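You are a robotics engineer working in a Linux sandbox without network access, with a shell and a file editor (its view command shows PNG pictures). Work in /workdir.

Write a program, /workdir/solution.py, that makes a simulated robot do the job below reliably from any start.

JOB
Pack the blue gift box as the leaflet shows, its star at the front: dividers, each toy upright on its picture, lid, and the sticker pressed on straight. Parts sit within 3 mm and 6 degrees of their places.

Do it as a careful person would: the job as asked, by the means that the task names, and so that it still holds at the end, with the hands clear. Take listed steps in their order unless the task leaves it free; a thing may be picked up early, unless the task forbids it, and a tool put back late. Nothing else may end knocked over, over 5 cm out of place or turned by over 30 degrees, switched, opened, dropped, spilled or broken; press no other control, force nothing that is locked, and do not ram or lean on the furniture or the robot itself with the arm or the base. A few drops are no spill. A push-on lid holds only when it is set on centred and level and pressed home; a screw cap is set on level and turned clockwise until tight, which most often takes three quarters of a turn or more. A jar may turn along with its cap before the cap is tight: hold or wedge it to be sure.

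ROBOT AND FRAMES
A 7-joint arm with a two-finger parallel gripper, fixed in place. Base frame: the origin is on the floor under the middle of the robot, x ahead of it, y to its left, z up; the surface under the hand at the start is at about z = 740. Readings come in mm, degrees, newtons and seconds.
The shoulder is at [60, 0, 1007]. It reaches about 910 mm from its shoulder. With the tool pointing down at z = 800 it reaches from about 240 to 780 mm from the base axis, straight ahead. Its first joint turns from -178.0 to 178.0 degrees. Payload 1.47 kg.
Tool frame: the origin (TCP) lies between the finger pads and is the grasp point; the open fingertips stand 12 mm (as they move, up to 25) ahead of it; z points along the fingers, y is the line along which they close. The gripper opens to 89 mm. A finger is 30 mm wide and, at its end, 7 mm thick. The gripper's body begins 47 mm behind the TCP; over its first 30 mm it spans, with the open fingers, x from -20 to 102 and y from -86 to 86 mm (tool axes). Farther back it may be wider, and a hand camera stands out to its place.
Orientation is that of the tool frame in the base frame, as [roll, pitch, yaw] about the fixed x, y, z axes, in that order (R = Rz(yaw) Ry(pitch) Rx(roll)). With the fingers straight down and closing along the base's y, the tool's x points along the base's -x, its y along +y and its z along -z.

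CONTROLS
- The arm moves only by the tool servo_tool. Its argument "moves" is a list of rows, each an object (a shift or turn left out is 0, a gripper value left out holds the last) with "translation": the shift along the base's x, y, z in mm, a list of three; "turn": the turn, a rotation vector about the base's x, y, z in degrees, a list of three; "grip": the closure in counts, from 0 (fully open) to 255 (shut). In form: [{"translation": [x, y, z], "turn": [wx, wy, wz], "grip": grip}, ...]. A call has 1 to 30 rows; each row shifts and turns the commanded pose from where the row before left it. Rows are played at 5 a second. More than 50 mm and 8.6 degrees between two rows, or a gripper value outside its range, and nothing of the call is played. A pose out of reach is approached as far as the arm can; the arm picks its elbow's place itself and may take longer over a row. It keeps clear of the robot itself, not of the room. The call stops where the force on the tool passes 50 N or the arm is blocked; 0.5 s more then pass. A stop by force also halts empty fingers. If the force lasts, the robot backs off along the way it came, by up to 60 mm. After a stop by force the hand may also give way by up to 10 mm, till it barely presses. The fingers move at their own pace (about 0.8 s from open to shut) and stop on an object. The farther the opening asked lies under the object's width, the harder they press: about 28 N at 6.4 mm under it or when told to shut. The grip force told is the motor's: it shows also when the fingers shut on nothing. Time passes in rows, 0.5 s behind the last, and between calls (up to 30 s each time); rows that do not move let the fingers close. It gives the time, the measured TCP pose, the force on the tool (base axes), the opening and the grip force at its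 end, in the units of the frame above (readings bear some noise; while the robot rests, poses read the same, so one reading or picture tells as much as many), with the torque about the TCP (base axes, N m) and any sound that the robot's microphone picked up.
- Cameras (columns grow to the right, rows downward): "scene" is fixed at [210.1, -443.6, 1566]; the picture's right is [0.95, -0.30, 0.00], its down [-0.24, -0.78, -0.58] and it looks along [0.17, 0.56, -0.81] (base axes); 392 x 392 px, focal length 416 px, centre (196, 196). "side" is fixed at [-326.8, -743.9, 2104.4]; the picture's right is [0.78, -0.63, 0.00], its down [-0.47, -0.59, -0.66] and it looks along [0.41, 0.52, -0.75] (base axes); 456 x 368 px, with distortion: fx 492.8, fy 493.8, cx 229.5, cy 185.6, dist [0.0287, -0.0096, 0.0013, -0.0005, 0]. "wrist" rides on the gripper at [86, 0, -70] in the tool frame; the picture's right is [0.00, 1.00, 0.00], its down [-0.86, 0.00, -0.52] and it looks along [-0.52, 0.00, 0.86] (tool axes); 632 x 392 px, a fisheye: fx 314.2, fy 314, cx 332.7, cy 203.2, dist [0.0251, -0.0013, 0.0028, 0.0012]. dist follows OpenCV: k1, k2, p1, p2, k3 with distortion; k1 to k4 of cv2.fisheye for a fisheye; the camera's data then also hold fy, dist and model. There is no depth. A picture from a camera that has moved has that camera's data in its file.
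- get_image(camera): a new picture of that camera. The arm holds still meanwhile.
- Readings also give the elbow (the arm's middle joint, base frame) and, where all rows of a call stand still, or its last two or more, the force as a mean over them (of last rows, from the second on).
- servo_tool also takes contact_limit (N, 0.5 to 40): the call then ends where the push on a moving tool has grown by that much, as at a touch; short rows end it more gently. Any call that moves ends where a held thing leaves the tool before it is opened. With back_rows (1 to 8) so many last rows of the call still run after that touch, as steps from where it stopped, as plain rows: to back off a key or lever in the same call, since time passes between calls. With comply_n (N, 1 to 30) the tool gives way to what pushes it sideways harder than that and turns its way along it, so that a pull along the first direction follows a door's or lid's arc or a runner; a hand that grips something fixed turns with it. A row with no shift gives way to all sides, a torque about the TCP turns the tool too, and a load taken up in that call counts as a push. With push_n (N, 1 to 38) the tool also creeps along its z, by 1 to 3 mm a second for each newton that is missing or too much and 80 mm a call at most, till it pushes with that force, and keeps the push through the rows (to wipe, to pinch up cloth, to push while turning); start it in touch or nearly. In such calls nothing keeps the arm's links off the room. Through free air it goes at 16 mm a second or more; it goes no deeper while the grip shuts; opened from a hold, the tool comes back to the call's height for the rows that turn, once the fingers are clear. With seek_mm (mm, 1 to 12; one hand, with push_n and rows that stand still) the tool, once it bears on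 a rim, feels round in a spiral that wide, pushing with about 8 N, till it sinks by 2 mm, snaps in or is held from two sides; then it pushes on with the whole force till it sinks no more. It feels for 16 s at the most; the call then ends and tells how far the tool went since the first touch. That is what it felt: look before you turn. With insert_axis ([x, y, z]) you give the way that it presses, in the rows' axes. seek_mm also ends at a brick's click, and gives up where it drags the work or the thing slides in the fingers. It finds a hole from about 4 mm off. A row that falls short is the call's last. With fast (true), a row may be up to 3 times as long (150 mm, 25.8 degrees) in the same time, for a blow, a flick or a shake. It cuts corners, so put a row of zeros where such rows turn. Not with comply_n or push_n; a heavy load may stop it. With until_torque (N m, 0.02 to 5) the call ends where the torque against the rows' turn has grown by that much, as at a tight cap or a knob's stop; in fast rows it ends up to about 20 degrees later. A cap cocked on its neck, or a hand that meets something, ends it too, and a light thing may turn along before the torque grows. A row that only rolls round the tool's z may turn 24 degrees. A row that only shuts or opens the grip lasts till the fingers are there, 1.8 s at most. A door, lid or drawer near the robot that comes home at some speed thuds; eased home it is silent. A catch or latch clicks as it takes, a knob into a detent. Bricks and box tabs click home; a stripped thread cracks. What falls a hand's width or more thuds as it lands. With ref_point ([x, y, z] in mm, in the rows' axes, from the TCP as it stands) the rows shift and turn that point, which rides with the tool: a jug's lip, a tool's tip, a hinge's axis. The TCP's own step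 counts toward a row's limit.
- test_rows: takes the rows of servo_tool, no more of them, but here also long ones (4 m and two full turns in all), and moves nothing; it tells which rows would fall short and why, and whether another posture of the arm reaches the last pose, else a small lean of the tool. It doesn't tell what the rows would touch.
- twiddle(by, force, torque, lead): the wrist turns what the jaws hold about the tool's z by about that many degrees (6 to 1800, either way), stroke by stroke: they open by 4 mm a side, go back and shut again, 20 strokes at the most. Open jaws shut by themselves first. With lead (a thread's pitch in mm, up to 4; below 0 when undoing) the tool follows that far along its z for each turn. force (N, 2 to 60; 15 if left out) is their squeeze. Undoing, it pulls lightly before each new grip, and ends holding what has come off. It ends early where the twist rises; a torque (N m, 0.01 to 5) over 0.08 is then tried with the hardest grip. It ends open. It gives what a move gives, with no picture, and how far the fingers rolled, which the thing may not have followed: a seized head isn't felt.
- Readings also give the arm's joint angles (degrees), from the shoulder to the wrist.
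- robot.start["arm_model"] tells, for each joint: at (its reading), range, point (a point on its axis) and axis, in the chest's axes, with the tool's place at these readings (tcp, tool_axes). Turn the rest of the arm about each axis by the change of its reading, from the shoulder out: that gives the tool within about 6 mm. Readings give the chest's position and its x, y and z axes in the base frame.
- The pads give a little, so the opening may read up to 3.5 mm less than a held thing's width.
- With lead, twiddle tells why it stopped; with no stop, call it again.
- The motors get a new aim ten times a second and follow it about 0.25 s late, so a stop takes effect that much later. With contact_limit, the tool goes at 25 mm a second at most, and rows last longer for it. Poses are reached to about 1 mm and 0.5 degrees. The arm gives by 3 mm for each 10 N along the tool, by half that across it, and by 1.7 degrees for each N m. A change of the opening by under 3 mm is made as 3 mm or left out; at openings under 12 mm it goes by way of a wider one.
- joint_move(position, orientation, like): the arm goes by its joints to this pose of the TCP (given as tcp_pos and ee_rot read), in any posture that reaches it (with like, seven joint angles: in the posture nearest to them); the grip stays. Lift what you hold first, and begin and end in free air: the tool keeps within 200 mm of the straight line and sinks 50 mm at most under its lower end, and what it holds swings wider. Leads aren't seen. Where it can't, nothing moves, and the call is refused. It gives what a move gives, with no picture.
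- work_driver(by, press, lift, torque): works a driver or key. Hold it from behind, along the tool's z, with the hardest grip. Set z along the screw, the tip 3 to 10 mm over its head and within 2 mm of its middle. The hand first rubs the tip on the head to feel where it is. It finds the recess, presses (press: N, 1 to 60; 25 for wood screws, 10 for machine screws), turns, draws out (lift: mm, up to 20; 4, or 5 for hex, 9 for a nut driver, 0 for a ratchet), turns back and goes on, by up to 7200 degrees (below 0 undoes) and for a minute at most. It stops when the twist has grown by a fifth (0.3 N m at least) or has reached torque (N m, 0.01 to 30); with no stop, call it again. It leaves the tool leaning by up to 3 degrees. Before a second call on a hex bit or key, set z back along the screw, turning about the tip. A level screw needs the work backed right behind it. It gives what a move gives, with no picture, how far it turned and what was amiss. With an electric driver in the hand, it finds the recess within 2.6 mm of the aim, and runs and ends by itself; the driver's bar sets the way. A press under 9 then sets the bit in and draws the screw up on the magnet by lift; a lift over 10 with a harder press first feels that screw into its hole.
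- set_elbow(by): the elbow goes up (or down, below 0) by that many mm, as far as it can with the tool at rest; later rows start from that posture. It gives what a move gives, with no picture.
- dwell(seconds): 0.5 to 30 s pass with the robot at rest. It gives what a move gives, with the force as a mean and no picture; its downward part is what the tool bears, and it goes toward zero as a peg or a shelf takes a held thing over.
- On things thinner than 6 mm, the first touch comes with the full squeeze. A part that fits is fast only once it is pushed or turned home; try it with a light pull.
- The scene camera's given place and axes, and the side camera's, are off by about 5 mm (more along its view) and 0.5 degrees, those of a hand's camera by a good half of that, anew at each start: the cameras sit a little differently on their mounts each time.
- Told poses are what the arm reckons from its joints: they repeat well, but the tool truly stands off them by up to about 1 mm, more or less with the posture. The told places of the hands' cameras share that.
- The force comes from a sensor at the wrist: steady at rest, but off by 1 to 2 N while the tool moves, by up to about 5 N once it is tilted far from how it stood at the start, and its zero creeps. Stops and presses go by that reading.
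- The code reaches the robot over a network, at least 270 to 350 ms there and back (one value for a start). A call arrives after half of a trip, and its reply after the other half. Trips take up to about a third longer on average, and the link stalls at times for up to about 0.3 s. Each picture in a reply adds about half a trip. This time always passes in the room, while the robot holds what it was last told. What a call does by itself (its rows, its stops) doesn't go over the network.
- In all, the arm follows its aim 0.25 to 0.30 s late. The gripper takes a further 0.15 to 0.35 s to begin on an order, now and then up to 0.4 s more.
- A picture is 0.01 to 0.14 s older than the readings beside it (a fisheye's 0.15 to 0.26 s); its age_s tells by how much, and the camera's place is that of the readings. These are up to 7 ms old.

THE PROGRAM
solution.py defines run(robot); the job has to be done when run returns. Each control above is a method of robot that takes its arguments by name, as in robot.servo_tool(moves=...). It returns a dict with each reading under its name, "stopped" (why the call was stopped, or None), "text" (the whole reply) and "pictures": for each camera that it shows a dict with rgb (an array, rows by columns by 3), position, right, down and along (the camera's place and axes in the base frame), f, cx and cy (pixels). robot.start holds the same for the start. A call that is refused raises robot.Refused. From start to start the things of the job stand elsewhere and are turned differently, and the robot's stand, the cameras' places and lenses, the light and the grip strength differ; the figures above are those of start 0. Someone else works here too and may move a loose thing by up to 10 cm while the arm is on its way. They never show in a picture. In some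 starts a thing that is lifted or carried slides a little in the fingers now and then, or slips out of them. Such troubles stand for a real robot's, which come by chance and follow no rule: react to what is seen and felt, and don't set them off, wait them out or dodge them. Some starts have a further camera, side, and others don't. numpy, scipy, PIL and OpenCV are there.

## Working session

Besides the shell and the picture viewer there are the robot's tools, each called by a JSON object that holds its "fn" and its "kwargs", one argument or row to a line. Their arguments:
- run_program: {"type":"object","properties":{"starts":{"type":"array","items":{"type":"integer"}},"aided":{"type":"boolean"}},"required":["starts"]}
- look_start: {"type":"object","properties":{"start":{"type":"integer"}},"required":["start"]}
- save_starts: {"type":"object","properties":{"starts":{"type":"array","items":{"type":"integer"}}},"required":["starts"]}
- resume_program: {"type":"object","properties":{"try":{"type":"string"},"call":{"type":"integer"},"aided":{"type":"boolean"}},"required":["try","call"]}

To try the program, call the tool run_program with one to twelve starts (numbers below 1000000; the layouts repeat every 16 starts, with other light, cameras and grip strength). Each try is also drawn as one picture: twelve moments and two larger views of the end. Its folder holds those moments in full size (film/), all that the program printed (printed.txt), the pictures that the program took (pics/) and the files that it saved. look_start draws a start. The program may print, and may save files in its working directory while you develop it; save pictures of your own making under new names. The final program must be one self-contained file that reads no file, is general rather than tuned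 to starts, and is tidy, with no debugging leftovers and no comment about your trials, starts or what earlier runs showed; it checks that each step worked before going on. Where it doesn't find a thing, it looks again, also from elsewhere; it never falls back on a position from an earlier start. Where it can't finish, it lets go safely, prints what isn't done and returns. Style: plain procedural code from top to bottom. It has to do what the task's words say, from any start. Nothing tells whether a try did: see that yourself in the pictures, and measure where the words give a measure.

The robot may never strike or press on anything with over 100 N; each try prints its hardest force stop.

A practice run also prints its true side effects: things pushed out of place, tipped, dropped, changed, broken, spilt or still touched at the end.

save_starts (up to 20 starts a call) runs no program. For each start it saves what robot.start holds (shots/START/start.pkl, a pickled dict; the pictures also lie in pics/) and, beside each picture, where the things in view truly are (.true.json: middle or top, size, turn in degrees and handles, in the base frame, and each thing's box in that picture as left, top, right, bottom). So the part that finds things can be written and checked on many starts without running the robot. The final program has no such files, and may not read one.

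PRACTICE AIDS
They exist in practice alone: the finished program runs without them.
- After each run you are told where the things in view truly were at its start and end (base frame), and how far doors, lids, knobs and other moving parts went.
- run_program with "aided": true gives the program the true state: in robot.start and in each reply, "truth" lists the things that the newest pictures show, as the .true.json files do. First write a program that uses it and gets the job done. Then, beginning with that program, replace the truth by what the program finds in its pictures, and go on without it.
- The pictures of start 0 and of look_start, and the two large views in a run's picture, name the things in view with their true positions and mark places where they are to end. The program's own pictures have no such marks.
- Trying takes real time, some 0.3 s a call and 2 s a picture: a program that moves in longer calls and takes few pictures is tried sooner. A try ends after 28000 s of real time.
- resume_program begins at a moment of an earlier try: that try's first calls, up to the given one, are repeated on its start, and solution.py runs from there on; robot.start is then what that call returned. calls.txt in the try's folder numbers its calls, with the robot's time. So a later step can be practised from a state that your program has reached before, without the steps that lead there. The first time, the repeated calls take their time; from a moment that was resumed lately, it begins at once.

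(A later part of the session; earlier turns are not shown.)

View /workdir/v/t.png

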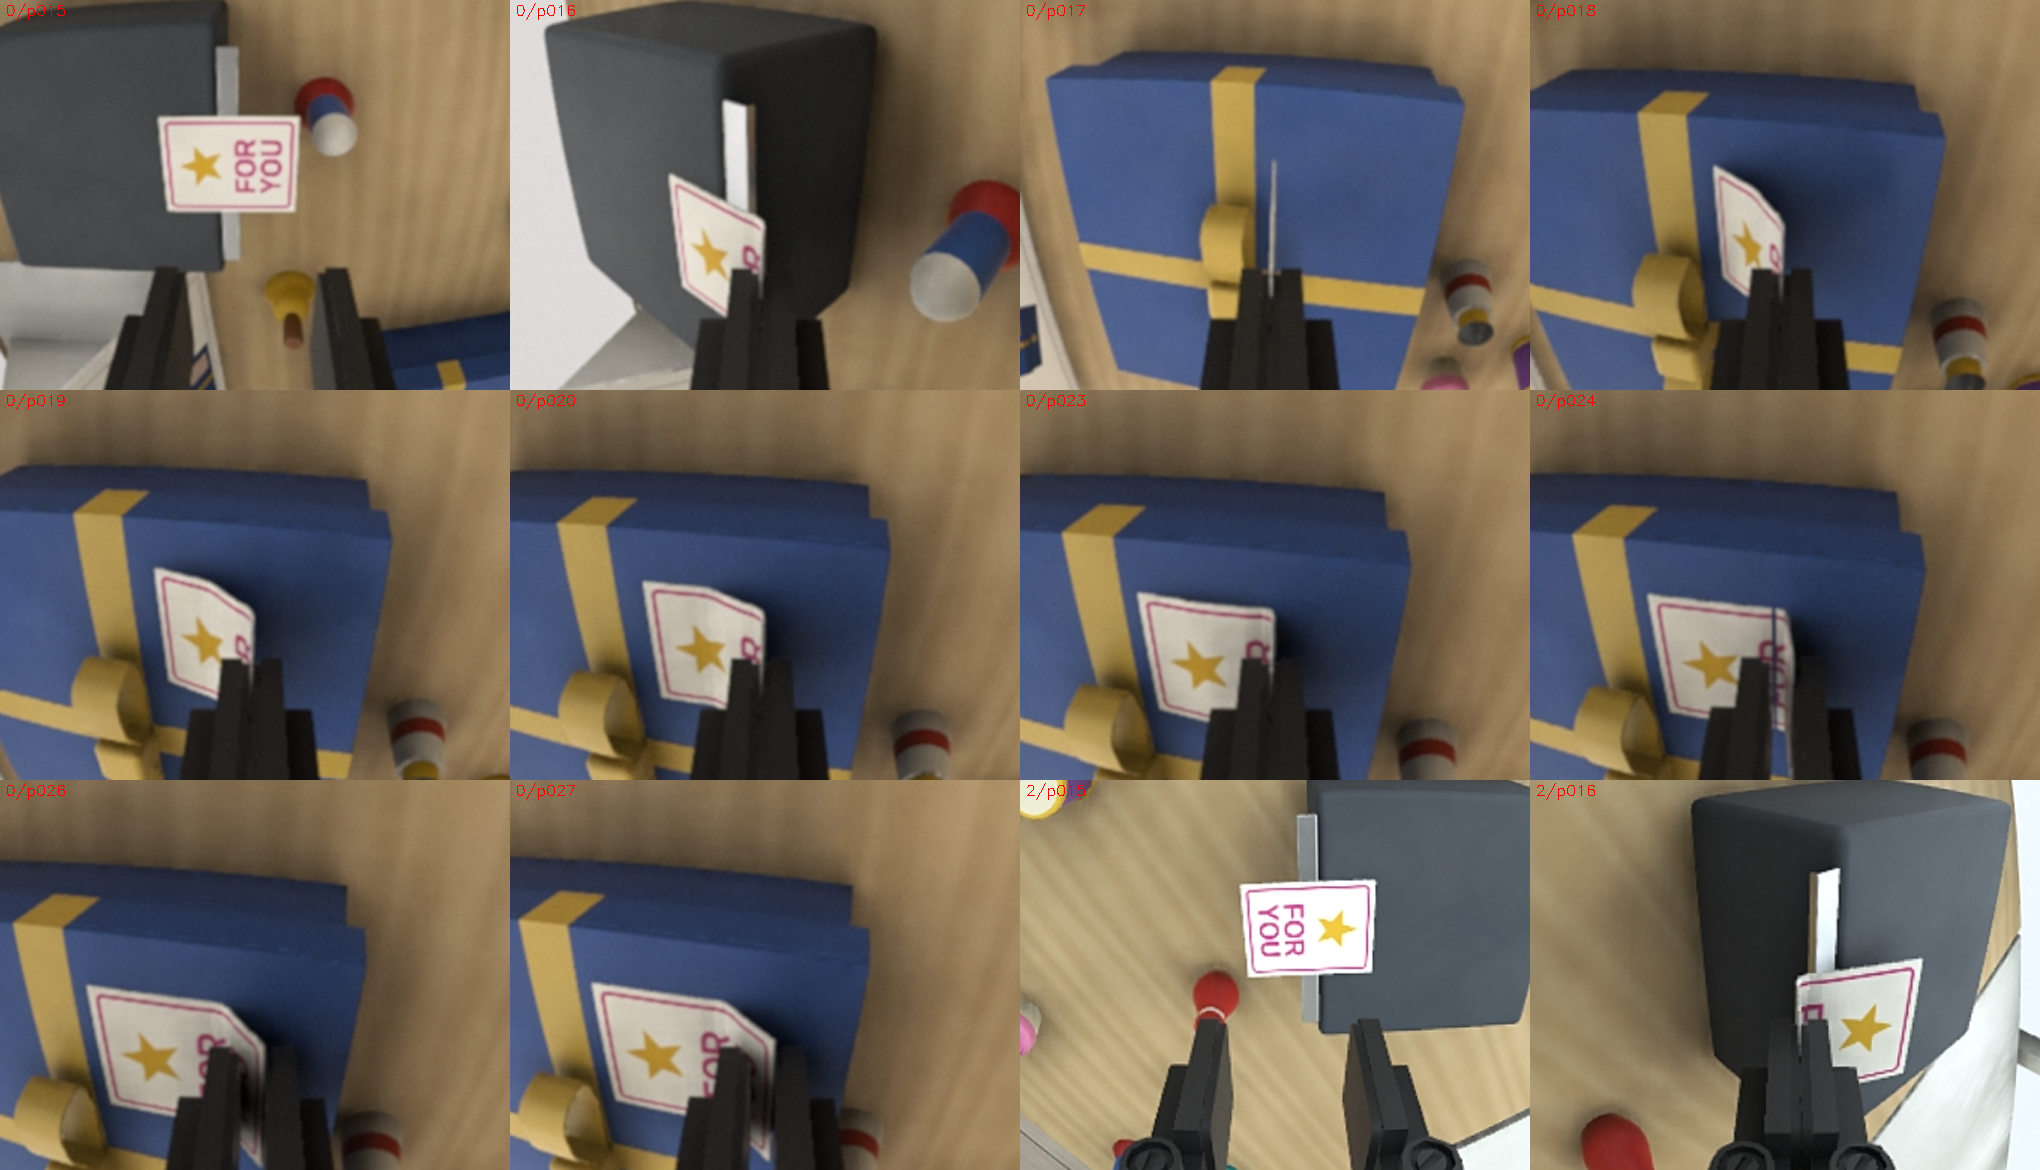

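```bash
cd /workdir; ls; wc -l src/*; cat src/a_head.py src/b_vision.py
```

```text
__pycache__
common_x.py
dev
ex1.py
ex2.py
ex3.py
ex4.py
ex5.py
ex6.py
ex7.py
mk.sh
mont.py
pics
runs
shots
solution.py
src
src_bak1
start0
truth_tab.py
v
   76 src/a_head.py
  312 src/b_vision.py
  180 src/c_find.py
  137 src/d_move.py
  391 src/e_steps.py
   27 src/f_main.py
 1123 total
"""Packs the blue gift box: dividers, nine toys, lid and sticker.

Everything is found with the wrist camera. Lengths are in mm and angles in degrees.
A pose is a pair (place, axes) in the base frame.
"""
from functools import partial
from itertools import product

import cv2
import numpy as np
from scipy.optimize import linear_sum_assignment
from scipy.spatial.transform import Rotation

UP = np.array([0.0, 0.0, 1.0])
SHOULDER = np.array([60.0, 0.0, 1007.0])
CAMERA = np.array([86.2, 0.0, -70.25]), Rotation.from_euler('ZX', [90, -31.15], True).as_matrix()

# Colour classes: log(R/G), log(G/B) and log brightness against the table, then their spreads.
COLOURS = {
    'wood': (0.12, 0.27, 0.0, 0.04, 0.06, 0.35),
    'white': (0.0, 0.07, 0.25, 0.04, 0.07, 0.4),
    'dark': (-0.05, -0.05, -1.05, 0.07, 0.09, 0.35),
    'blue': (-0.26, -0.5, -0.45, 0.13, 0.15, 0.5),
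    'yellow': (0.19, 1.0, 0.0, 0.06, 0.35, 0.45),
    'red': (0.98, 0.12, -0.5, 0.25, 0.12, 0.5),
    'green': (-0.65, 0.5, -0.5, 0.2, 0.12, 0.5),
    'teal': (-0.7, 0.02, -0.3, 0.25, 0.09, 0.5),
    'purple': (0.32, -0.44, -0.45, 0.09, 0.14, 0.4),
    'pink': (0.46, -0.2, 0.05, 0.12, 0.08, 0.4),
    'orange': (0.58, 0.72, -0.1, 0.1, 0.18, 0.4),
    'brown': (0.31, 0.35, -0.55, 0.06, 0.12, 0.35),
}
CLASS = {name: k for k, name in enumerate(COLOURS)}

# Toys are turned shapes: (height, radius) along the outline and (upper height, colour) of the bands.
TOYS = {
    'skittle': ([(0, 11.8), (11, 15), (30.5, 7.5), (38, 7), (40, 8.2), (44, 8.7), (47.5, 7.8), (50, 5.4), (53, 1)],
                [(35, 'red'), (38.5, 'white'), (54, 'red')]),
    'tree': ([(0, 13.6), (6, 13.6), (6.1, 18), (20, 10.5), (21.5, 14.5), (34, 8.3), (36, 9), (45, 9), (53, 0.5)],
             [(6, 'brown'), (54, 'green')]),
    'rocket': ([(0, 17), (13, 11), (42, 11), (48, 7), (53, 1)],
               [(13, 'red'), (42, 'blue'), (54, 'white')]),
    'bell': ([(0, 18.5), (8, 13.5), (22, 11.5), (27, 6), (29, 5), (37, 6.3), (47, 6.3), (51, 3)],
             [(29, 'yellow'), (54, 'brown')]),
    'lighthouse': ([(0, 16), (35, 11), (35.1, 8.7), (45, 8.7), (45.1, 9.7), (52.5, 0.5)],
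                   [(11.5, 'white'), (19.5, 'red'), (35.1, 'white'), (45, 'yellow'), (54, 'dark')]),
    'toadstool': ([(0, 12.5), (33, 8), (33.1, 16), (40, 16), (48.5, 8), (52, 1)],
                  [(33, 'white'), (54, 'orange')]),
    'drum': ([(0, 16), (5.5, 16), (5.6, 14.3), (40.5, 14.3), (40.6, 16), (45.3, 16), (45.4, 13.5), (46.3, 13.5)],
             [(5.5, 'yellow'), (40.5, 'purple'), (45.4, 'yellow'), (54, 'white')]),
    'cupcake': ([(0, 12), (19.5, 16.5), (19.6, 17.3), (29.5, 16.7), (31, 12), (41, 10.5), (43.5, 4), (47, 4.8), (52.5, 1)],
                [(19.5, 'white'), (44, 'pink'), (54, 'red')]),
    'tower': ([(0, 15.3), (6, 15.3), (8, 11.5), (36, 11.5), (36.1, 14), (45, 14), (45.1, 11), (53, 0.5)],
              [(36, 'teal'), (45.1, 'white'), (54, 'teal')]),
}
DIVIDERS = {'long divider': (169, 'white'), 'short divider': (151, 'yellow')}
CELLS = [(x, y) for y in (49.5, 0, -49.5) for x in (55.5, 0, -55.5)]
# How far above a toy's foot the fingertips take it.
GRIP_HEIGHT = {'drum': 41.0, 'tower': 40.0, 'toadstool': 38.0}
STICKER_HEIGHT = 75.5

# Spreads of a fit (shift and turn in the thing's own axes) for a thing that stands on something level.
STANDING = (15, 15, 0, 0, 0, 8)

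W = {'table': 740.0, 'mount': np.zeros(6), 'wood': np.array([150.0, 132.0, 100.0]), 'seen': {}, 'fallen': {}}
ARM = {}
LOAD = {}


class Trouble(Exception):
    """A step did not work out."""


def require(fine, trouble):
    if not fine:
        raise Trouble(trouble)


# ---------------------------------------------------------------- geometry

def turn(vector):
    return Rotation.from_rotvec(vector, degrees=True).as_matrix()


def about_z(angle):
    return turn(angle * UP)


def unit(v):
    return v / np.linalg.norm(v, axis=-1, keepdims=True)


def wrap(angle):
    return (angle + 180) % 360 - 180


def heading(v):
    return np.degrees(np.arctan2(v[1], v[0]))


def tilt(pose):
    return np.degrees(np.arccos(np.clip(pose[1][2, 2], -1, 1)))


def upright(x, y, height, yaw=0.0):
    return np.array([x, y, W['table'] + height]), about_z(yaw)


def outward(pose, points):
    """Points of a pose's own frame, in the base frame."""
    return np.asarray(points, float) @ pose[1].T + pose[0]


def inward(pose, points):
    return (np.asarray(points, float) - pose[0]) @ pose[1]


def compose(pose, local):
    return outward(pose, local[0]), pose[1] @ local[1]


def inverse(pose):
    return -pose[0] @ pose[1], pose[1].T


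def raised(pose, height):
    return pose[0] + height * UP, pose[1]


def apart(a, b):
    """The distance and the angle between two poses."""
    return np.linalg.norm(a[0] - b[0]), np.degrees(Rotation.from_matrix(a[1] @ b[1].T).magnitude())


def nudged(pose, change):
    """The pose after a shift and a turn in its own axes."""
    return outward(pose, change[:3]), pose[1] @ turn(change[3:6])


def grid(xs, ys, zs=(0,)):
    return np.stack(np.meshgrid(xs, ys, zs, indexing='ij'), -1).reshape(-1, 3).astype(float)


def tip_reach(width):
    """How far the fingertips stand ahead of the TCP."""
    return np.interp(width, [0, 6, 11, 22, 33, 44, 67, 89], [24.4, 25.1, 25.4, 25.4, 24.9, 23.7, 19.6, 12.2])


# ---------------------------------------------------------------- pictures

def eye(view):
    return compose(nudged(view['tool'], W['mount']), CAMERA)


def project(view, points):
    q = inward(eye(view), points)
    off = np.hypot(q[..., 0], q[..., 1]) + 1e-9
    angle = np.minimum(np.arctan2(off, q[..., 2]), 1.4)
    bent = angle * np.polyval(view['lens'], angle * angle)
    return q[..., :2] * (bent / off)[..., None] * view['focal'] + view['centre']


def sample(image, pixels):
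    flat = pixels.reshape(-1, 2)
    padded = np.resize(flat, (len(flat) // 1024 + 1, 1024, 2)).astype(np.float32)
    values = cv2.remap(image, padded, None, cv2.INTER_LINEAR)
    return values.reshape((-1,) + image.shape[2:])[:len(flat)].reshape(pixels.shape[:-1] + image.shape[2:])


def features(rgb):
    logs = np.log(np.maximum(rgb, 0) + 10)
    return np.stack([logs[..., 0] - logs[..., 1], logs[..., 1] - logs[..., 2], np.log(rgb.mean(-1) + 10)], -1)


def sharpened(rgb):
    """Gives each pixel the colour of its calmest neighbour, so that few mixed colours stay along the edges."""
    unrest = sum(cv2.Sobel(rgb, -1, k, 1 - k) ** 2 for k in (0, 1)).sum(-1)
    shifts = [(i, j) for i in (0, -1, 1) for j in (0, -1, 1)]
    calmest = np.argmin([np.roll(unrest, shift, (0, 1)) for shift in shifts], axis=0)
    return np.choose(calmest[..., None], [np.roll(rgb, shift, (0, 1)) for shift in shifts])


def make_view(picture, width):
    """A picture with its camera, a likelihood map for each colour class and a mask of what the fingers leave free."""
    axes = Rotation.from_matrix(np.array([picture['right'], picture['down'], picture['along']]).T).as_matrix()
    tool = compose((np.array(picture['position'], float), axes), inverse(CAMERA))
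    view = {'tool': tool,
            'lens': np.append(np.array(picture['dist'][:4])[::-1], 1.0),
            'focal': np.array([picture['f'], picture['fy']]),
            'centre': np.array([picture['cx'], picture['cy']]) - 0.5}
    rgb = cv2.GaussianBlur(picture['rgb'].astype(np.float32), (0, 0), 0.6)
    raw = features(rgb)
    wood = (abs(raw[..., 0] - 0.13) < 0.11) & (abs(raw[..., 1] - 0.31) < 0.13) & (rgb[..., 1] > 55)
    if wood.mean() > 0.03:
        W['wood'] = np.median(rgb[wood], axis=0)
    view['rgb'] = rgb * (np.array([150, 132, 100]) / W['wood']).astype(np.float32)
    seen = features(sharpened(view['rgb'])) - np.float32([0, 0, np.log(137)])
    table = np.float32(list(COLOURS.values()))
    odds = np.array([(1 + (((seen - row[:3]) / row[3:]) ** 2).sum(-1) / 5) ** -4 / row[3:].prod() ** 0.5
                     for row in table])
    free = np.ones(rgb.shape[:2], np.uint8)
    tip = tip_reach(width)
    for side in (-1, 1):
        for inner, outer, ahead in ((-0.5, 8.5, 0), (0, 14, 16), (0, 30, 36)):
            part = grid((-18, 17), side * (width / 2 + np.array([inner, outer])), (tip + 1 - ahead, -47))
            hull = cv2.convexHull(np.round(project(view, outward(tool, part))).astype(np.int32))
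            cv2.fillConvexPoly(free, hull, 0)
    view['free'] = (free * (rgb.max(-1) > 4)).astype(np.float32)
    view['class'] = (odds / odds.sum(0)).astype(np.float32)
    return view


# ---------------------------------------------------------------- fitting edges

def edge(start, end, out, colour, step=4.0):
    """Rows (point, tangent, outward direction, class) along a straight edge that has the colour inside."""
    start, end = np.array(start, float), np.array(end, float)
    count = max(3, int(np.linalg.norm(end - start) / step))
    points = start + (np.arange(count)[:, None] + 0.5) / count * (end - start)
    return np.hstack([points, np.tile([*unit(end - start), *out, CLASS[colour]], (count, 1))])


def block_outline(low, high, colour, camera, step=4.0):
    """The outline of a block as it is seen from a camera place given in the block's frame."""
    ends, rows = np.array([low, high], float), []
    for along in range(3):
        a, b = (along + 1) % 3, (along + 2) % 3
        for i, j in ((0, 0), (0, 1), (1, 0), (1, 1)):
            corners = ends.copy()
            corners[:, a], corners[:, b] = ends[i, a], ends[j, b]
            out = np.zeros(3)
            out[a], out[b] = 2 * i - 1, 2 * j - 1
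            facing = (camera - corners[0]) * out > 0
            if facing[a] != facing[b]:
                rows.append(edge(corners[0], corners[1], out, colour, step))
    return np.vstack(rows)


def find_edges(view, pose, rows, reach):
    """Seeks each edge point up to reach pixels across its edge. Gives those found and how many are in sight."""
    points = outward(pose, rows[:, :3])
    pixels = project(view, points)
    tangent = unit(project(view, points + 0.2 * rows[:, 3:6] @ pose[1].T) - pixels)
    normal = tangent[:, ::-1] * [1, -1]
    normal *= np.sign(((project(view, points + 0.2 * rows[:, 6:9] @ pose[1].T) - pixels) * normal).sum(1))[:, None]
    steps = np.arange(-reach - 2, reach + 2.1, 0.5)
    line = pixels[:, None] + steps[:, None] * normal[:, None]
    inside = np.zeros(line.shape[:2])
    for k in np.unique(rows[:, 9]).astype(int):
        inside[rows[:, 9] == k] = sample(view['class'][k], line[rows[:, 9] == k])
    free = sample(view['free'], line) > 0.99
    drop = (inside[:, :-8] + inside[:, 1:-7] - inside[:, 7:-1] - inside[:, 8:]) / 2 * free[:, :-8] * free[:, 8:]
    best = (drop * (1 - 0.3 * (steps[4:-4] / reach) ** 2)).argmax(1)
    found = drop[np.arange(len(rows)), best] > 0.4
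    offset = steps[4:-4][best]
    near = np.arange(-2.5, 2.6, 0.5)
    for _ in range(2):
        colours = sample(view['rgb'], pixels[:, None] + (offset[:, None] + near)[..., None] * normal[:, None])
        contrast = colours[:, :2].mean(1) - colours[:, -2:].mean(1)
        slope = np.maximum((-np.diff(colours, axis=1) * contrast[:, None]).sum(2), 0) ** 2 + 1e-9
        offset = offset + slope @ (near[1:] - 0.25) / slope.sum(1)
    in_sight = free[:, len(steps) // 2].sum()
    return rows[found, :3], (pixels + offset[:, None] * normal)[found], normal[found], in_sight


def robust_solve(residuals, x, spread, scale):
    """Gauss-Newton on pixel residuals that leaves outliers aside. spread is the prior; 0 fixes a value."""
    free = np.flatnonzero(spread)
    x = x.copy()
    for _ in range(4):
        r = residuals(x)
        slope = np.array([(residuals(x + 0.05 * np.eye(len(x))[k]) - r) / 0.05 for k in free]).T
        weight = 1 / (1 + (r / scale) ** 2) ** 2
        normal = slope.T @ (slope * weight[:, None]) + np.diag(1 / spread[free] ** 2)
        x[free] -= np.linalg.solve(normal, slope.T @ (weight * r) + x[free] / spread[free] ** 2)
    return x, residuals(x), np.sqrt(np.diag(np.linalg.inv(normal)))


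def fit_edges(views, model, pose, spread, reach=12):
    """Fits a pose to edges. model(camera place) gives them; spread has six more values to fit the camera's mount.

    Gives the pose, the share of the edges in sight that agree with it and how uncertain its fitted values are.
    """
    spread = np.array(spread, float)
    mount = W['mount'].copy()
    x = np.zeros(len(spread))

    def placed(values):
        if len(values) > 6:
            W['mount'] = mount + values[6:]
        return nudged(pose, values)

    def residuals(values):
        now = placed(values)
        return np.concatenate([((project(view, outward(now, points)) - pixels) * normals).sum(1)
                               for view, (points, pixels, normals, _) in zip(views, hits)])

    for limit in (reach, reach, reach / 2, 3, 2):
        now = placed(x)
        hits = [find_edges(view, now, model(inward(now, eye(view)[0])), round(limit)) for view in views]
        x, errors, doubt = robust_solve(residuals, x, spread, limit / 2)
    return placed(x), (abs(errors) < 1.2).sum() / max(sum(hit[3] for hit in hits), 10), doubt


def box_edges(camera):
    return block_outline((-88, -79, 0), (88, 79, 62), 'blue', camera)


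# ---------------------------------------------------------------- matching colours

def toy_rings(kind):
    """Rings along a toy's outline, about its middle, and the class of each band between two of them."""
    outline, bands = np.array(TOYS[kind][0]), TOYS[kind][1]
    tops = np.array([top for top, _ in bands])
    heights = np.union1d(outline[:, 0], tops[:-1])
    circle = np.array([about_z(angle)[:, 0] for angle in range(0, 360, 15)])
    rings = np.interp(heights, *outline.T)[:, None, None] * circle + (heights - 26)[:, None, None] * UP
    return rings, [CLASS[bands[k][1]] for k in np.searchsorted(tops, heights[1:] - 0.01)]


def window(view, place, size):
    """The part of a view about a place, at size mm to a pixel: what each class gains and weighs at each pixel."""
    camera = eye(view)[0]
    axes = np.linalg.svd((place - camera)[None])[2][[1, 2]]
    axes = np.vstack([axes, unit(place - camera)]).T
    span = np.arange(-55, 55, size)
    pixels = project(view, place + grid(span, span)[:, [1, 0]] @ axes[:, :2].T)
    weights = sample(view['free'], pixels) * np.where(np.arange(len(CLASS)) == CLASS['white'], 0.4, 1.0)[:, None]
    gains = (2 * np.array([sample(layer, pixels) for layer in view['class']]) - 1) * weights
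    return {'eye': (camera, axes), 'focal': np.linalg.norm(place - camera) / size, 'centre': 55 / size,
            'shape': (len(span), len(span)), 'gains': gains, 'weights': weights}


def cover(rings, classes, pose, part):
    """Paints a toy into a window. Gives what its colours gain there and the weight of the pixels that it covers."""
    seen = inward(part['eye'], outward(pose, rings))
    pixels = np.int32(16 * (seen[..., :2] / seen[..., 2:] * part['focal'] + part['centre']))
    canvas = np.zeros(part['shape'], np.uint8)
    middles = (rings[1:, 0, 2] + rings[:-1, 0, 2]) / 2
    for k in np.argsort(-abs(middles - inward(pose, part['eye'][0])[2])):
        cv2.fillConvexPoly(canvas, cv2.convexHull(pixels[k:k + 2].reshape(-1, 2)), classes[k], shift=4)
    painted = np.flatnonzero(canvas)
    where = canvas.ravel()[painted], painted
    return part['gains'][where].sum(), part['weights'][where].sum()


def fit_toy(views, kind, pose, spread, size=0.5):
    """Moves a toy, within the spread in its own axes, until it covers its colours. Gives the pose and the agreement."""
    spread = np.array(spread, float)
    rings, classes = toy_rings(kind)
    parts = [window(view, pose[0], size) for view in views]
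    moves = np.diag([1, 1, 1, 2.5, 2.5, 2.5])[spread > 0]
    pairs = [a + sign * b for k, a in enumerate(moves) for b in moves[:k] for sign in (-1, 1)]
    moves = np.vstack([moves] + pairs)

    def worth(change):
        gain, weight = np.sum([cover(rings, classes, nudged(pose, change), part) for part in parts], axis=0) * size ** 2
        return gain - 5 * ((change / np.maximum(spread, 1e-6)) ** 2).sum(), gain / max(weight, 300 * len(views))

    x = np.zeros(6)
    best = worth(x)
    for step in size * np.array([8, 4, 2, 1, 0.5]):
        for _ in range(10):
            before = best
            for change in np.vstack([moves, -moves]):
                tried = worth(x + step * change)
                if tried[0] > best[0]:
                    x, best = x + step * change, tried
            if best is before:
                break
    return nudged(pose, x), best[1]


def centre_toy(view, kind, pose):
    """Seen from straight above, a standing toy is a set of circles. Gives the pose at their centre, and their roundness."""
    camera = eye(view)[0]
    widest = max(radius * (camera[2] - pose[0][2]) / (camera[2] - pose[0][2] + 26 - height)
                 for height, radius in TOYS[kind][0])
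    spokes = np.array([about_z(angle)[:, 0] for angle in range(0, 360, 10)])
    logs = np.log(view['rgb'] + 10)
    place = pose[0]
    for step, count in ((1.2, 8), (0.3, 4), (0.1, 3)):
        places = place + step * grid(range(-count, count + 1), range(-count, count + 1))
        circles = np.arange(3, widest + 2.5, max(step, 0.4))[:, None, None] * spokes
        slopes = np.diff(sample(logs, project(view, places[:, None, None] + circles)), axis=1)
        even = (slopes.mean(2) ** 2).sum((1, 2))
        place = places[even.argmax()]
    return (place, pose[1]), even.max() / (slopes[even.argmax()] ** 2).mean(1).sum()
```

```bash
cd /workdir; cat src/c_find.py src/d_move.py
```

```text
# ---------------------------------------------------------------- models

def lid_edges(camera):
    rows = [block_outline((-92, -83, 0), (92, 83, 22), 'blue', camera)]
    for a in (-1, 1):
        for b in (-1, 1):
            rows.append(edge((a * 8.25, b * 25, 22), (a * 8.25, b * 80, 22), (-a, 0, 0), 'blue'))
            rows.append(edge((a * 58, b * 8.25, 22), (a * 89, b * 8.25, 22), (0, -b, 0), 'blue'))
    rows = np.vstack(rows)
    return rows[(abs(rows[:, 0]) > 8) & (abs(rows[:, 1]) > 8)]


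def divider_edges(kind, camera):
    """The rim of a divider's top edge, about the middle of that edge. From close by, only the camera's end of it."""
    length, colour = DIVIDERS[kind]
    end = length / 2
    rows = [edge((1 - end, 1.5 * side, 0), (end - 1, 1.5 * side, 0), (0, side, 0), colour, 2) for side in (-1, 1)]
    rows += [edge((side * end, -0.8, 0), (side * end, 0.8, 0), (side, 0, 0), colour, 0.16) for side in (-1, 1)]
    rows = np.vstack(rows)
    return rows if camera[2] > 130 else rows[rows[:, 0] * np.sign(camera[0]) > end - 10]


def sticker_edges(camera):
    rows = [edge((22 * a, low, 0), (22 * a, high, 0), (a, 0, 0), 'white', 2) for a in (-1, 1)
            for low, high in ((-27, -6), (7, 27))]
    return np.vstack(rows + [edge((-21, 28 * b, 0), (21, 28 * b, 0), (0, b, 0), 'white', 2) for b in (-1, 1)])


def free_end_edges(camera):
    rows = sticker_edges(camera)
    return rows[rows[:, 1] > 10]


def frame_marks(x, y):
    return np.vstack([grid(np.arange(-x, x, 3), (-y, y)), grid((-x, x), np.arange(-y, y, 3))])


def pattern(kind):
    """How a thing looks from above: a height, the span of yaws, and (marks, classes, weight) terms."""
    if kind == 'box':
        return 55, 180, [(frame_marks(86, 77), ['blue'], 0.6),
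                         (grid(range(-60, 61, 6), range(-54, 55, 6)), ['white'], 0.5)]
    if kind == 'lid':
        cross = np.vstack([grid(range(-84, 85, 3), (-3, 3)), grid((-3, 3), range(-75, 76, 3))])
        quarters = grid(np.r_[-84:-17:6, 18:85:6], np.r_[-78:-17:6, 18:79:6])
        return 22, 180, [(quarters, ['blue'], 0.6), (cross, ['yellow'], 0.4), (frame_marks(102, 93), ['blue'], -0.4)]
    if kind == 'sticker':
        feeder = np.vstack([grid(range(-39, 40, 6), range(36, 80, 6)), grid((-39, -30, 30, 39), range(12, 36, 6))])
        return STICKER_HEIGHT, 360, [(frame_marks(18, 24), ['white', 'pink'], 0.4), (feeder, ['dark'], 0.4),
                                     (grid(range(-12, 13, 3), range(-21, -2, 3)), ['pink'], 0.6),
                                     (grid((-33, 33), range(-27, -8, 3)), ['white'], -0.3)]
    if kind in DIVIDERS:
        length, colour = DIVIDERS[kind]
        xs = np.arange(6 - length / 2, length / 2 - 5, 3)
        return 41, 180, [(grid(xs, (0,)), [colour], 1.0), (grid(xs, (-12, 12)), ['white', 'blue', 'dark'], -1.0),
                         (grid(xs, (-6, 6)), [colour], -0.4),
                         (grid((-length / 2 - 8, length / 2 + 8), (0,)), [colour], -0.2)]
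    colours = sorted({colour for _, colour in TOYS[kind][1]})
    disc, ring = grid(range(-15, 16, 3), range(-15, 16, 3)), frame_marks(33, 33)
    terms = [(disc, [colour], 8.0) for colour in colours if colour not in ('white', 'brown')]
    return 26, 1, terms + [(disc, colours, 0.6), (ring, colours, -0.6), (ring, ['wood'], 0.6)]


# ---------------------------------------------------------------- searching

def clearness(view, points):
    """How well a view shows these points: near, steep and free of the fingers."""
    way = eye(view)[0] - points
    distance = np.linalg.norm(way, axis=-1)
    return sample(view['free'], project(view, points)) * (way[..., 2] / distance) ** 2 * (300 / distance) ** 2


def best_views(views, point, count):
    spots = point + grid((-25, 0, 25), (-25, 0, 25))
    return sorted(views, key=lambda view: -clearness(view, spots).min())[:count]


def scan(views, kind, count, taken=()):
    """The likeliest places of a thing on a plan of the table that is made from the views."""
    height, span, terms = pattern(kind)
    xs = np.arange(-840, 840, 3.0)
    plan = grid(xs + 60, xs, (W['table'] + height,)).reshape(len(xs), len(xs), 3)
    weights = [clearness(view, plan) ** 3 for view in views]
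    pixels = [project(view, plan) for view in views]
    layers = [sum(w * sample(sum(view['class'][CLASS[name]] for name in names), at)
                  for view, w, at in zip(views, weights, pixels)) / (sum(weights) + 1e-4) for _, names, _ in terms]
    layers = [cv2.GaussianBlur(layer.astype(np.float32), (0, 0), 0.5) for layer in layers]
    best, yaws = np.full(plan.shape[:2], -1.0), np.zeros(plan.shape[:2])
    for yaw in np.arange(0, span, 2.5 if kind in DIVIDERS else 6):
        score = 0
        for (marks, _, weight), layer in zip(terms, layers):
            cells = np.round(marks @ about_z(yaw).T / 3).astype(int)[:, :2]
            half = abs(cells).max()
            kernel = np.zeros((2 * half + 1,) * 2, np.float32)
            np.add.at(kernel, tuple((cells + half).T), weight / len(marks))
            score = score + np.minimum(cv2.filter2D(layer, -1, kernel), 1 if weight <= 1 else 0.6 / (len(terms) - 3))
        yaws[score > best] = yaw
        best = np.maximum(best, score)
    best[np.hypot(xs[:, None], xs) > 840] = -1
    for pose, half in taken:
        best[(abs(inward(pose, plan)[..., :2]) < half).all(-1)] = -1
    found = []
    for _ in range(count):
        i, j = np.unravel_index(best.argmax(), best.shape)
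        found.append(((plan[i, j].copy(), about_z(yaws[i, j])), best[i, j]))
        near = abs(inward(found[-1][0], plan))
        best[(near[..., 0] < (120 if kind in DIVIDERS else 27)) & (near[..., 1] < 27)] = -1
    return found


def within_box(place):
    return (abs(inward(W['seen']['box'], place)[:2]) < (85, 76)).all()


def refit(views, kind, pose, spread, reach=12):
    """The pose of a thing after fitting it to the views, or None where they don't show it there."""
    if kind in TOYS:
        rough, agreement = fit_toy(views, kind, pose, (*spread[:5], 0))
        if agreement > 0.25 and apart(rough, pose)[0] > 6:
            return rough
        pose, roundness = centre_toy(views[0], kind, pose)
        return pose if roundness > 0.5 and (agreement > 0.25 or within_box(pose[0])) else None
    models = {'box': box_edges, 'lid': lid_edges, 'sticker': sticker_edges, 'free end': free_end_edges}
    model = models.get(kind, partial(divider_edges, kind))
    pose, agreement, doubt = fit_edges(views, model, pose, spread, reach)
    return pose if agreement > 0.5 else None


def seek(views, kind, taken=()):
    """Where the views show a thing on the table, the likeliest place first."""
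    found = []
    for pose, score in scan(views, kind, 6 if kind in TOYS else 3, taken):
        near = best_views(views, pose[0], 2)
        if kind in TOYS:
            fits = [fit_toy([view], kind, pose, (15, 15, 0, 0, 0, 0), 1.0) for view in near]
            pose, agreement = max(fits, key=lambda fit: fit[1])
            score = (score + agreement) / 2 - 0.13
        elif kind in ('box', 'lid') and score > 0.45:
            base = outward(pose, (0, 0, W['table'] - pose[0][2]))
            fits = [fit_edges(near, box_edges if kind == 'box' else lid_edges, (base, pose[1] @ about_z(yaw)),
                              (15, 15, 2, 0, 0, 8), 14) for yaw in (0, 90)]
            pose, score, _ = max(fits, key=lambda fit: fit[1])
        if score > 0.3:
            found.append((pose, score))
    return sorted(found, key=lambda one: -one[1])


def match(view, points, classes):
    """For each set of points, how well their colours agree with the view, from -1 to 1."""
    pixels = project(view, points)
    gain = np.full(pixels.shape[:-1], -1.0)
    for k in np.unique(classes):
        gain[..., classes == k] += 2 * sample(view['class'][k], pixels[..., classes == k, :])
    weight = np.where(classes == CLASS['white'], 0.4, 1.0)
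    return gain * sample(view['free'], pixels) @ weight / weight.sum()


def read_floor(views, box):
    """The box's pose with its star at the front, and the cell whose picture shows each toy."""
    floor_view = best_views(views, box[0], 1)[0]
    readings = []
    for yaw in (0, 180):
        pose = box[0], box[1] @ about_z(yaw)
        scores = []
        for outline, bands in TOYS.values():
            spots = grid(range(-18, 19), range(1, 53))
            spots = spots[abs(spots[:, 0]) < np.interp(spots[:, 1], *np.array(outline).T, right=0)]
            band = np.searchsorted([top for top, _ in bands], spots[:, 1])
            marks = np.array([(spots - [0, 26.5, 0]) * 0.735 + [x, y, 4] for x, y in CELLS])
            classes = np.array([CLASS[colour] for _, colour in bands])[band]
            scores.append(match(floor_view, outward(pose, marks), classes))
        _, cells = linear_sum_assignment(scores, maximize=True)
        star = outward(pose, grid(range(-4, 5, 2), (-79,), range(24, 43, 2)))
        shown = [sample(view['class'][CLASS['yellow']] * view['free'], project(view, star)).mean()
                 for view in views if inward(pose, eye(view)[0])[1] < -160]
        readings.append((np.array(scores)[range(9), cells].mean() + max(shown, default=0), pose, cells))
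    _, pose, cells = max(readings, key=lambda reading: reading[0])
    return pose, {kind: CELLS[cell] for cell, kind in sorted(zip(cells, TOYS))}


# ---------------------------------------------------------------- moving

def pointing(yaw, pitch=0.0):
    """Tool axes with the fingers down and the camera looking toward yaw; pitch raises its gaze."""
    return about_z(yaw) @ turn([0, -pitch, 0]) @ np.diag([-1.0, 1.0, -1.0])


def bearing(place):
    return heading(place - SHOULDER)


def polar(angle, radius, height):
    return np.append(SHOULDER[:2], W['table'] + height) + about_z(angle)[:, 0] * radius


def camera_at(place, height, axes):
    """The tool pose that has the camera at a height straight above a place."""
    return np.append(place[:2], W['table'] + height) - axes @ (CAMERA[0] + W['mount'][:3]), axes


def overhead(place, height, offset, pitch):
    """A tool pose from which the camera gazes at a place; offset is its yaw against the bearing."""
    axes = pointing(bearing(place) + offset, pitch)
    gaze = axes @ CAMERA[1][:, 2]
    return camera_at(place + gaze * (height - 30) / gaze[2], height, axes)


def tips_at(place, axes, width):
    """The tool pose that has the fingertips at a place."""
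    return place - tip_reach(width) * axes[:, 2], axes


def roll(pose):
    """About what the last joint reads at a tool pose."""
    return wrap(bearing(pose[0]) - heading(pose[1][:, 1]) - 90)


def easy_yaw(place, yaw):
    """Of yaw and its opposite, the one that keeps the last joint nearer its middle."""
    return yaw + 180 * (abs(roll((place, pointing(yaw)))) > 90)


def stretch(pose):
    """How far the wrist is from the shoulder at a tool pose."""
    along = pose[1][:, 2]
    flange = pose[0] - 247 * along - SHOULDER
    return np.linalg.norm(flange - 76 * unit(flange - along * (flange @ along)))


def reachable(pose):
    """The pose, drawn in toward the robot as far as the arm needs."""
    while stretch(pose) > 638:
        pose = pose[0] - 3 * about_z(bearing(pose[0]))[:, 0], pose[1]
    return pose


def note(reply, asked=None):
    """Keeps the readings and the pose that the arm is commanded to, and notices a lost load. True where nothing stopped."""
    pose = np.array(reply['tcp_pos'], float), Rotation.from_euler('xyz', reply['ee_rot'], True).as_matrix()
    arrived = asked and not reply['stopped'] and np.less(apart(pose, asked), (2.5, 1.5)).all()
    ARM.update(pose=pose, aim=asked if arrived else pose, width=reply['width'])
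    if LOAD and (ARM['width'] < LOAD['narrowest'] or 'left the tool' in str(reply['stopped'])):
        kind = LOAD['kind']
        W['fallen'][kind] = outward(pose, LOAD['held'][0])
        LOAD.clear()
        raise Trouble(f'the {kind} slipped out of the fingers')
    return not reply['stopped']


def follow(robot, poses, step, **limits):
    """Goes through the poses on straight lines, step mm to a row. True where nothing stopped the tool."""
    rows = []
    for start, end in zip([ARM['aim']] + poses, poses):
        shift = end[0] - start[0]
        spin = Rotation.from_matrix(end[1] @ start[1].T).as_rotvec(degrees=True)
        count = int(max(np.linalg.norm(shift) / step, np.linalg.norm(spin) / 8)) + 1
        rows += [{'translation': (shift / count).tolist(), 'turn': (spin / count).tolist()}] * count
    return all(note(robot.servo_tool(moves=rows[k:k + 30], **limits), poses[-1]) for k in range(0, len(rows), 30))


def move(robot, pose, step=45.0, **limits):
    return follow(robot, [pose], step, **limits)


def lift(robot, height, step=45.0, **limits):
    return move(robot, reachable(raised(ARM['aim'], height)), step, **limits)


def grip(robot, opening):
    counts = np.interp(opening, [0, 6.1, 10.7, 22.1, 32.8, 44.1, 66.8, 88.8], [255, 240, 224, 192, 160, 128, 64, 0])
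    note(robot.servo_tool(moves=[{'grip': round(float(counts))}]), ARM['aim'])


def open_to(robot, opening):
    """Sets the opening of fingers that hold nothing."""
    if not LOAD and abs(ARM['width'] - opening) > 2:
        grip(robot, opening)


def swing(robot, pose):
    """Goes by the joints, on an arc about the robot, and ends with the elbow up."""
    sweep = bearing(pose[0]) - bearing(ARM['pose'][0])
    legs = int(abs(sweep) / 75) + 1
    for leg in range(1, legs + 1):
        back = sweep * (leg / legs - 1)
        radius = np.hypot(*(pose[0] - SHOULDER)[:2]) if leg == legs else 430
        stop = polar(bearing(pose[0]) + back, radius, pose[0][2] - W['table']), about_z(back) @ pose[1]
        like = [bearing(stop[0]), 10, 0, 115, 0, 60, roll(stop)]
        angles = Rotation.from_matrix(stop[1]).as_euler('xyz', degrees=True)
        try:
            clear = note(robot.joint_move(position=stop[0].tolist(), orientation=angles.tolist(),
                                          like=[float(angle) for angle in like]), stop)
        except robot.Refused:
            clear = move(robot, stop)
        require(clear, 'the arm met something on its way')


def travel(robot, pose):
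    """Goes to a pose above the things on the table."""
    distance, angle = apart(ARM['pose'], pose)
    if distance > 130 or angle > 45:
        level = W['table'] + 190
        if ARM['pose'][0][2] < level - 15:
            lift(robot, level - ARM['pose'][0][2])
        swing(robot, reachable(raised(pose, max(level - pose[0][2], 0))))
    require(move(robot, reachable(pose)), 'the arm met something on its way')


def look(robot):
    return make_view(robot.get_image(camera='wrist')['pictures']['wrist'], ARM['width'])


def look_from(robot, pose):
    travel(robot, pose)
    return look(robot)
```

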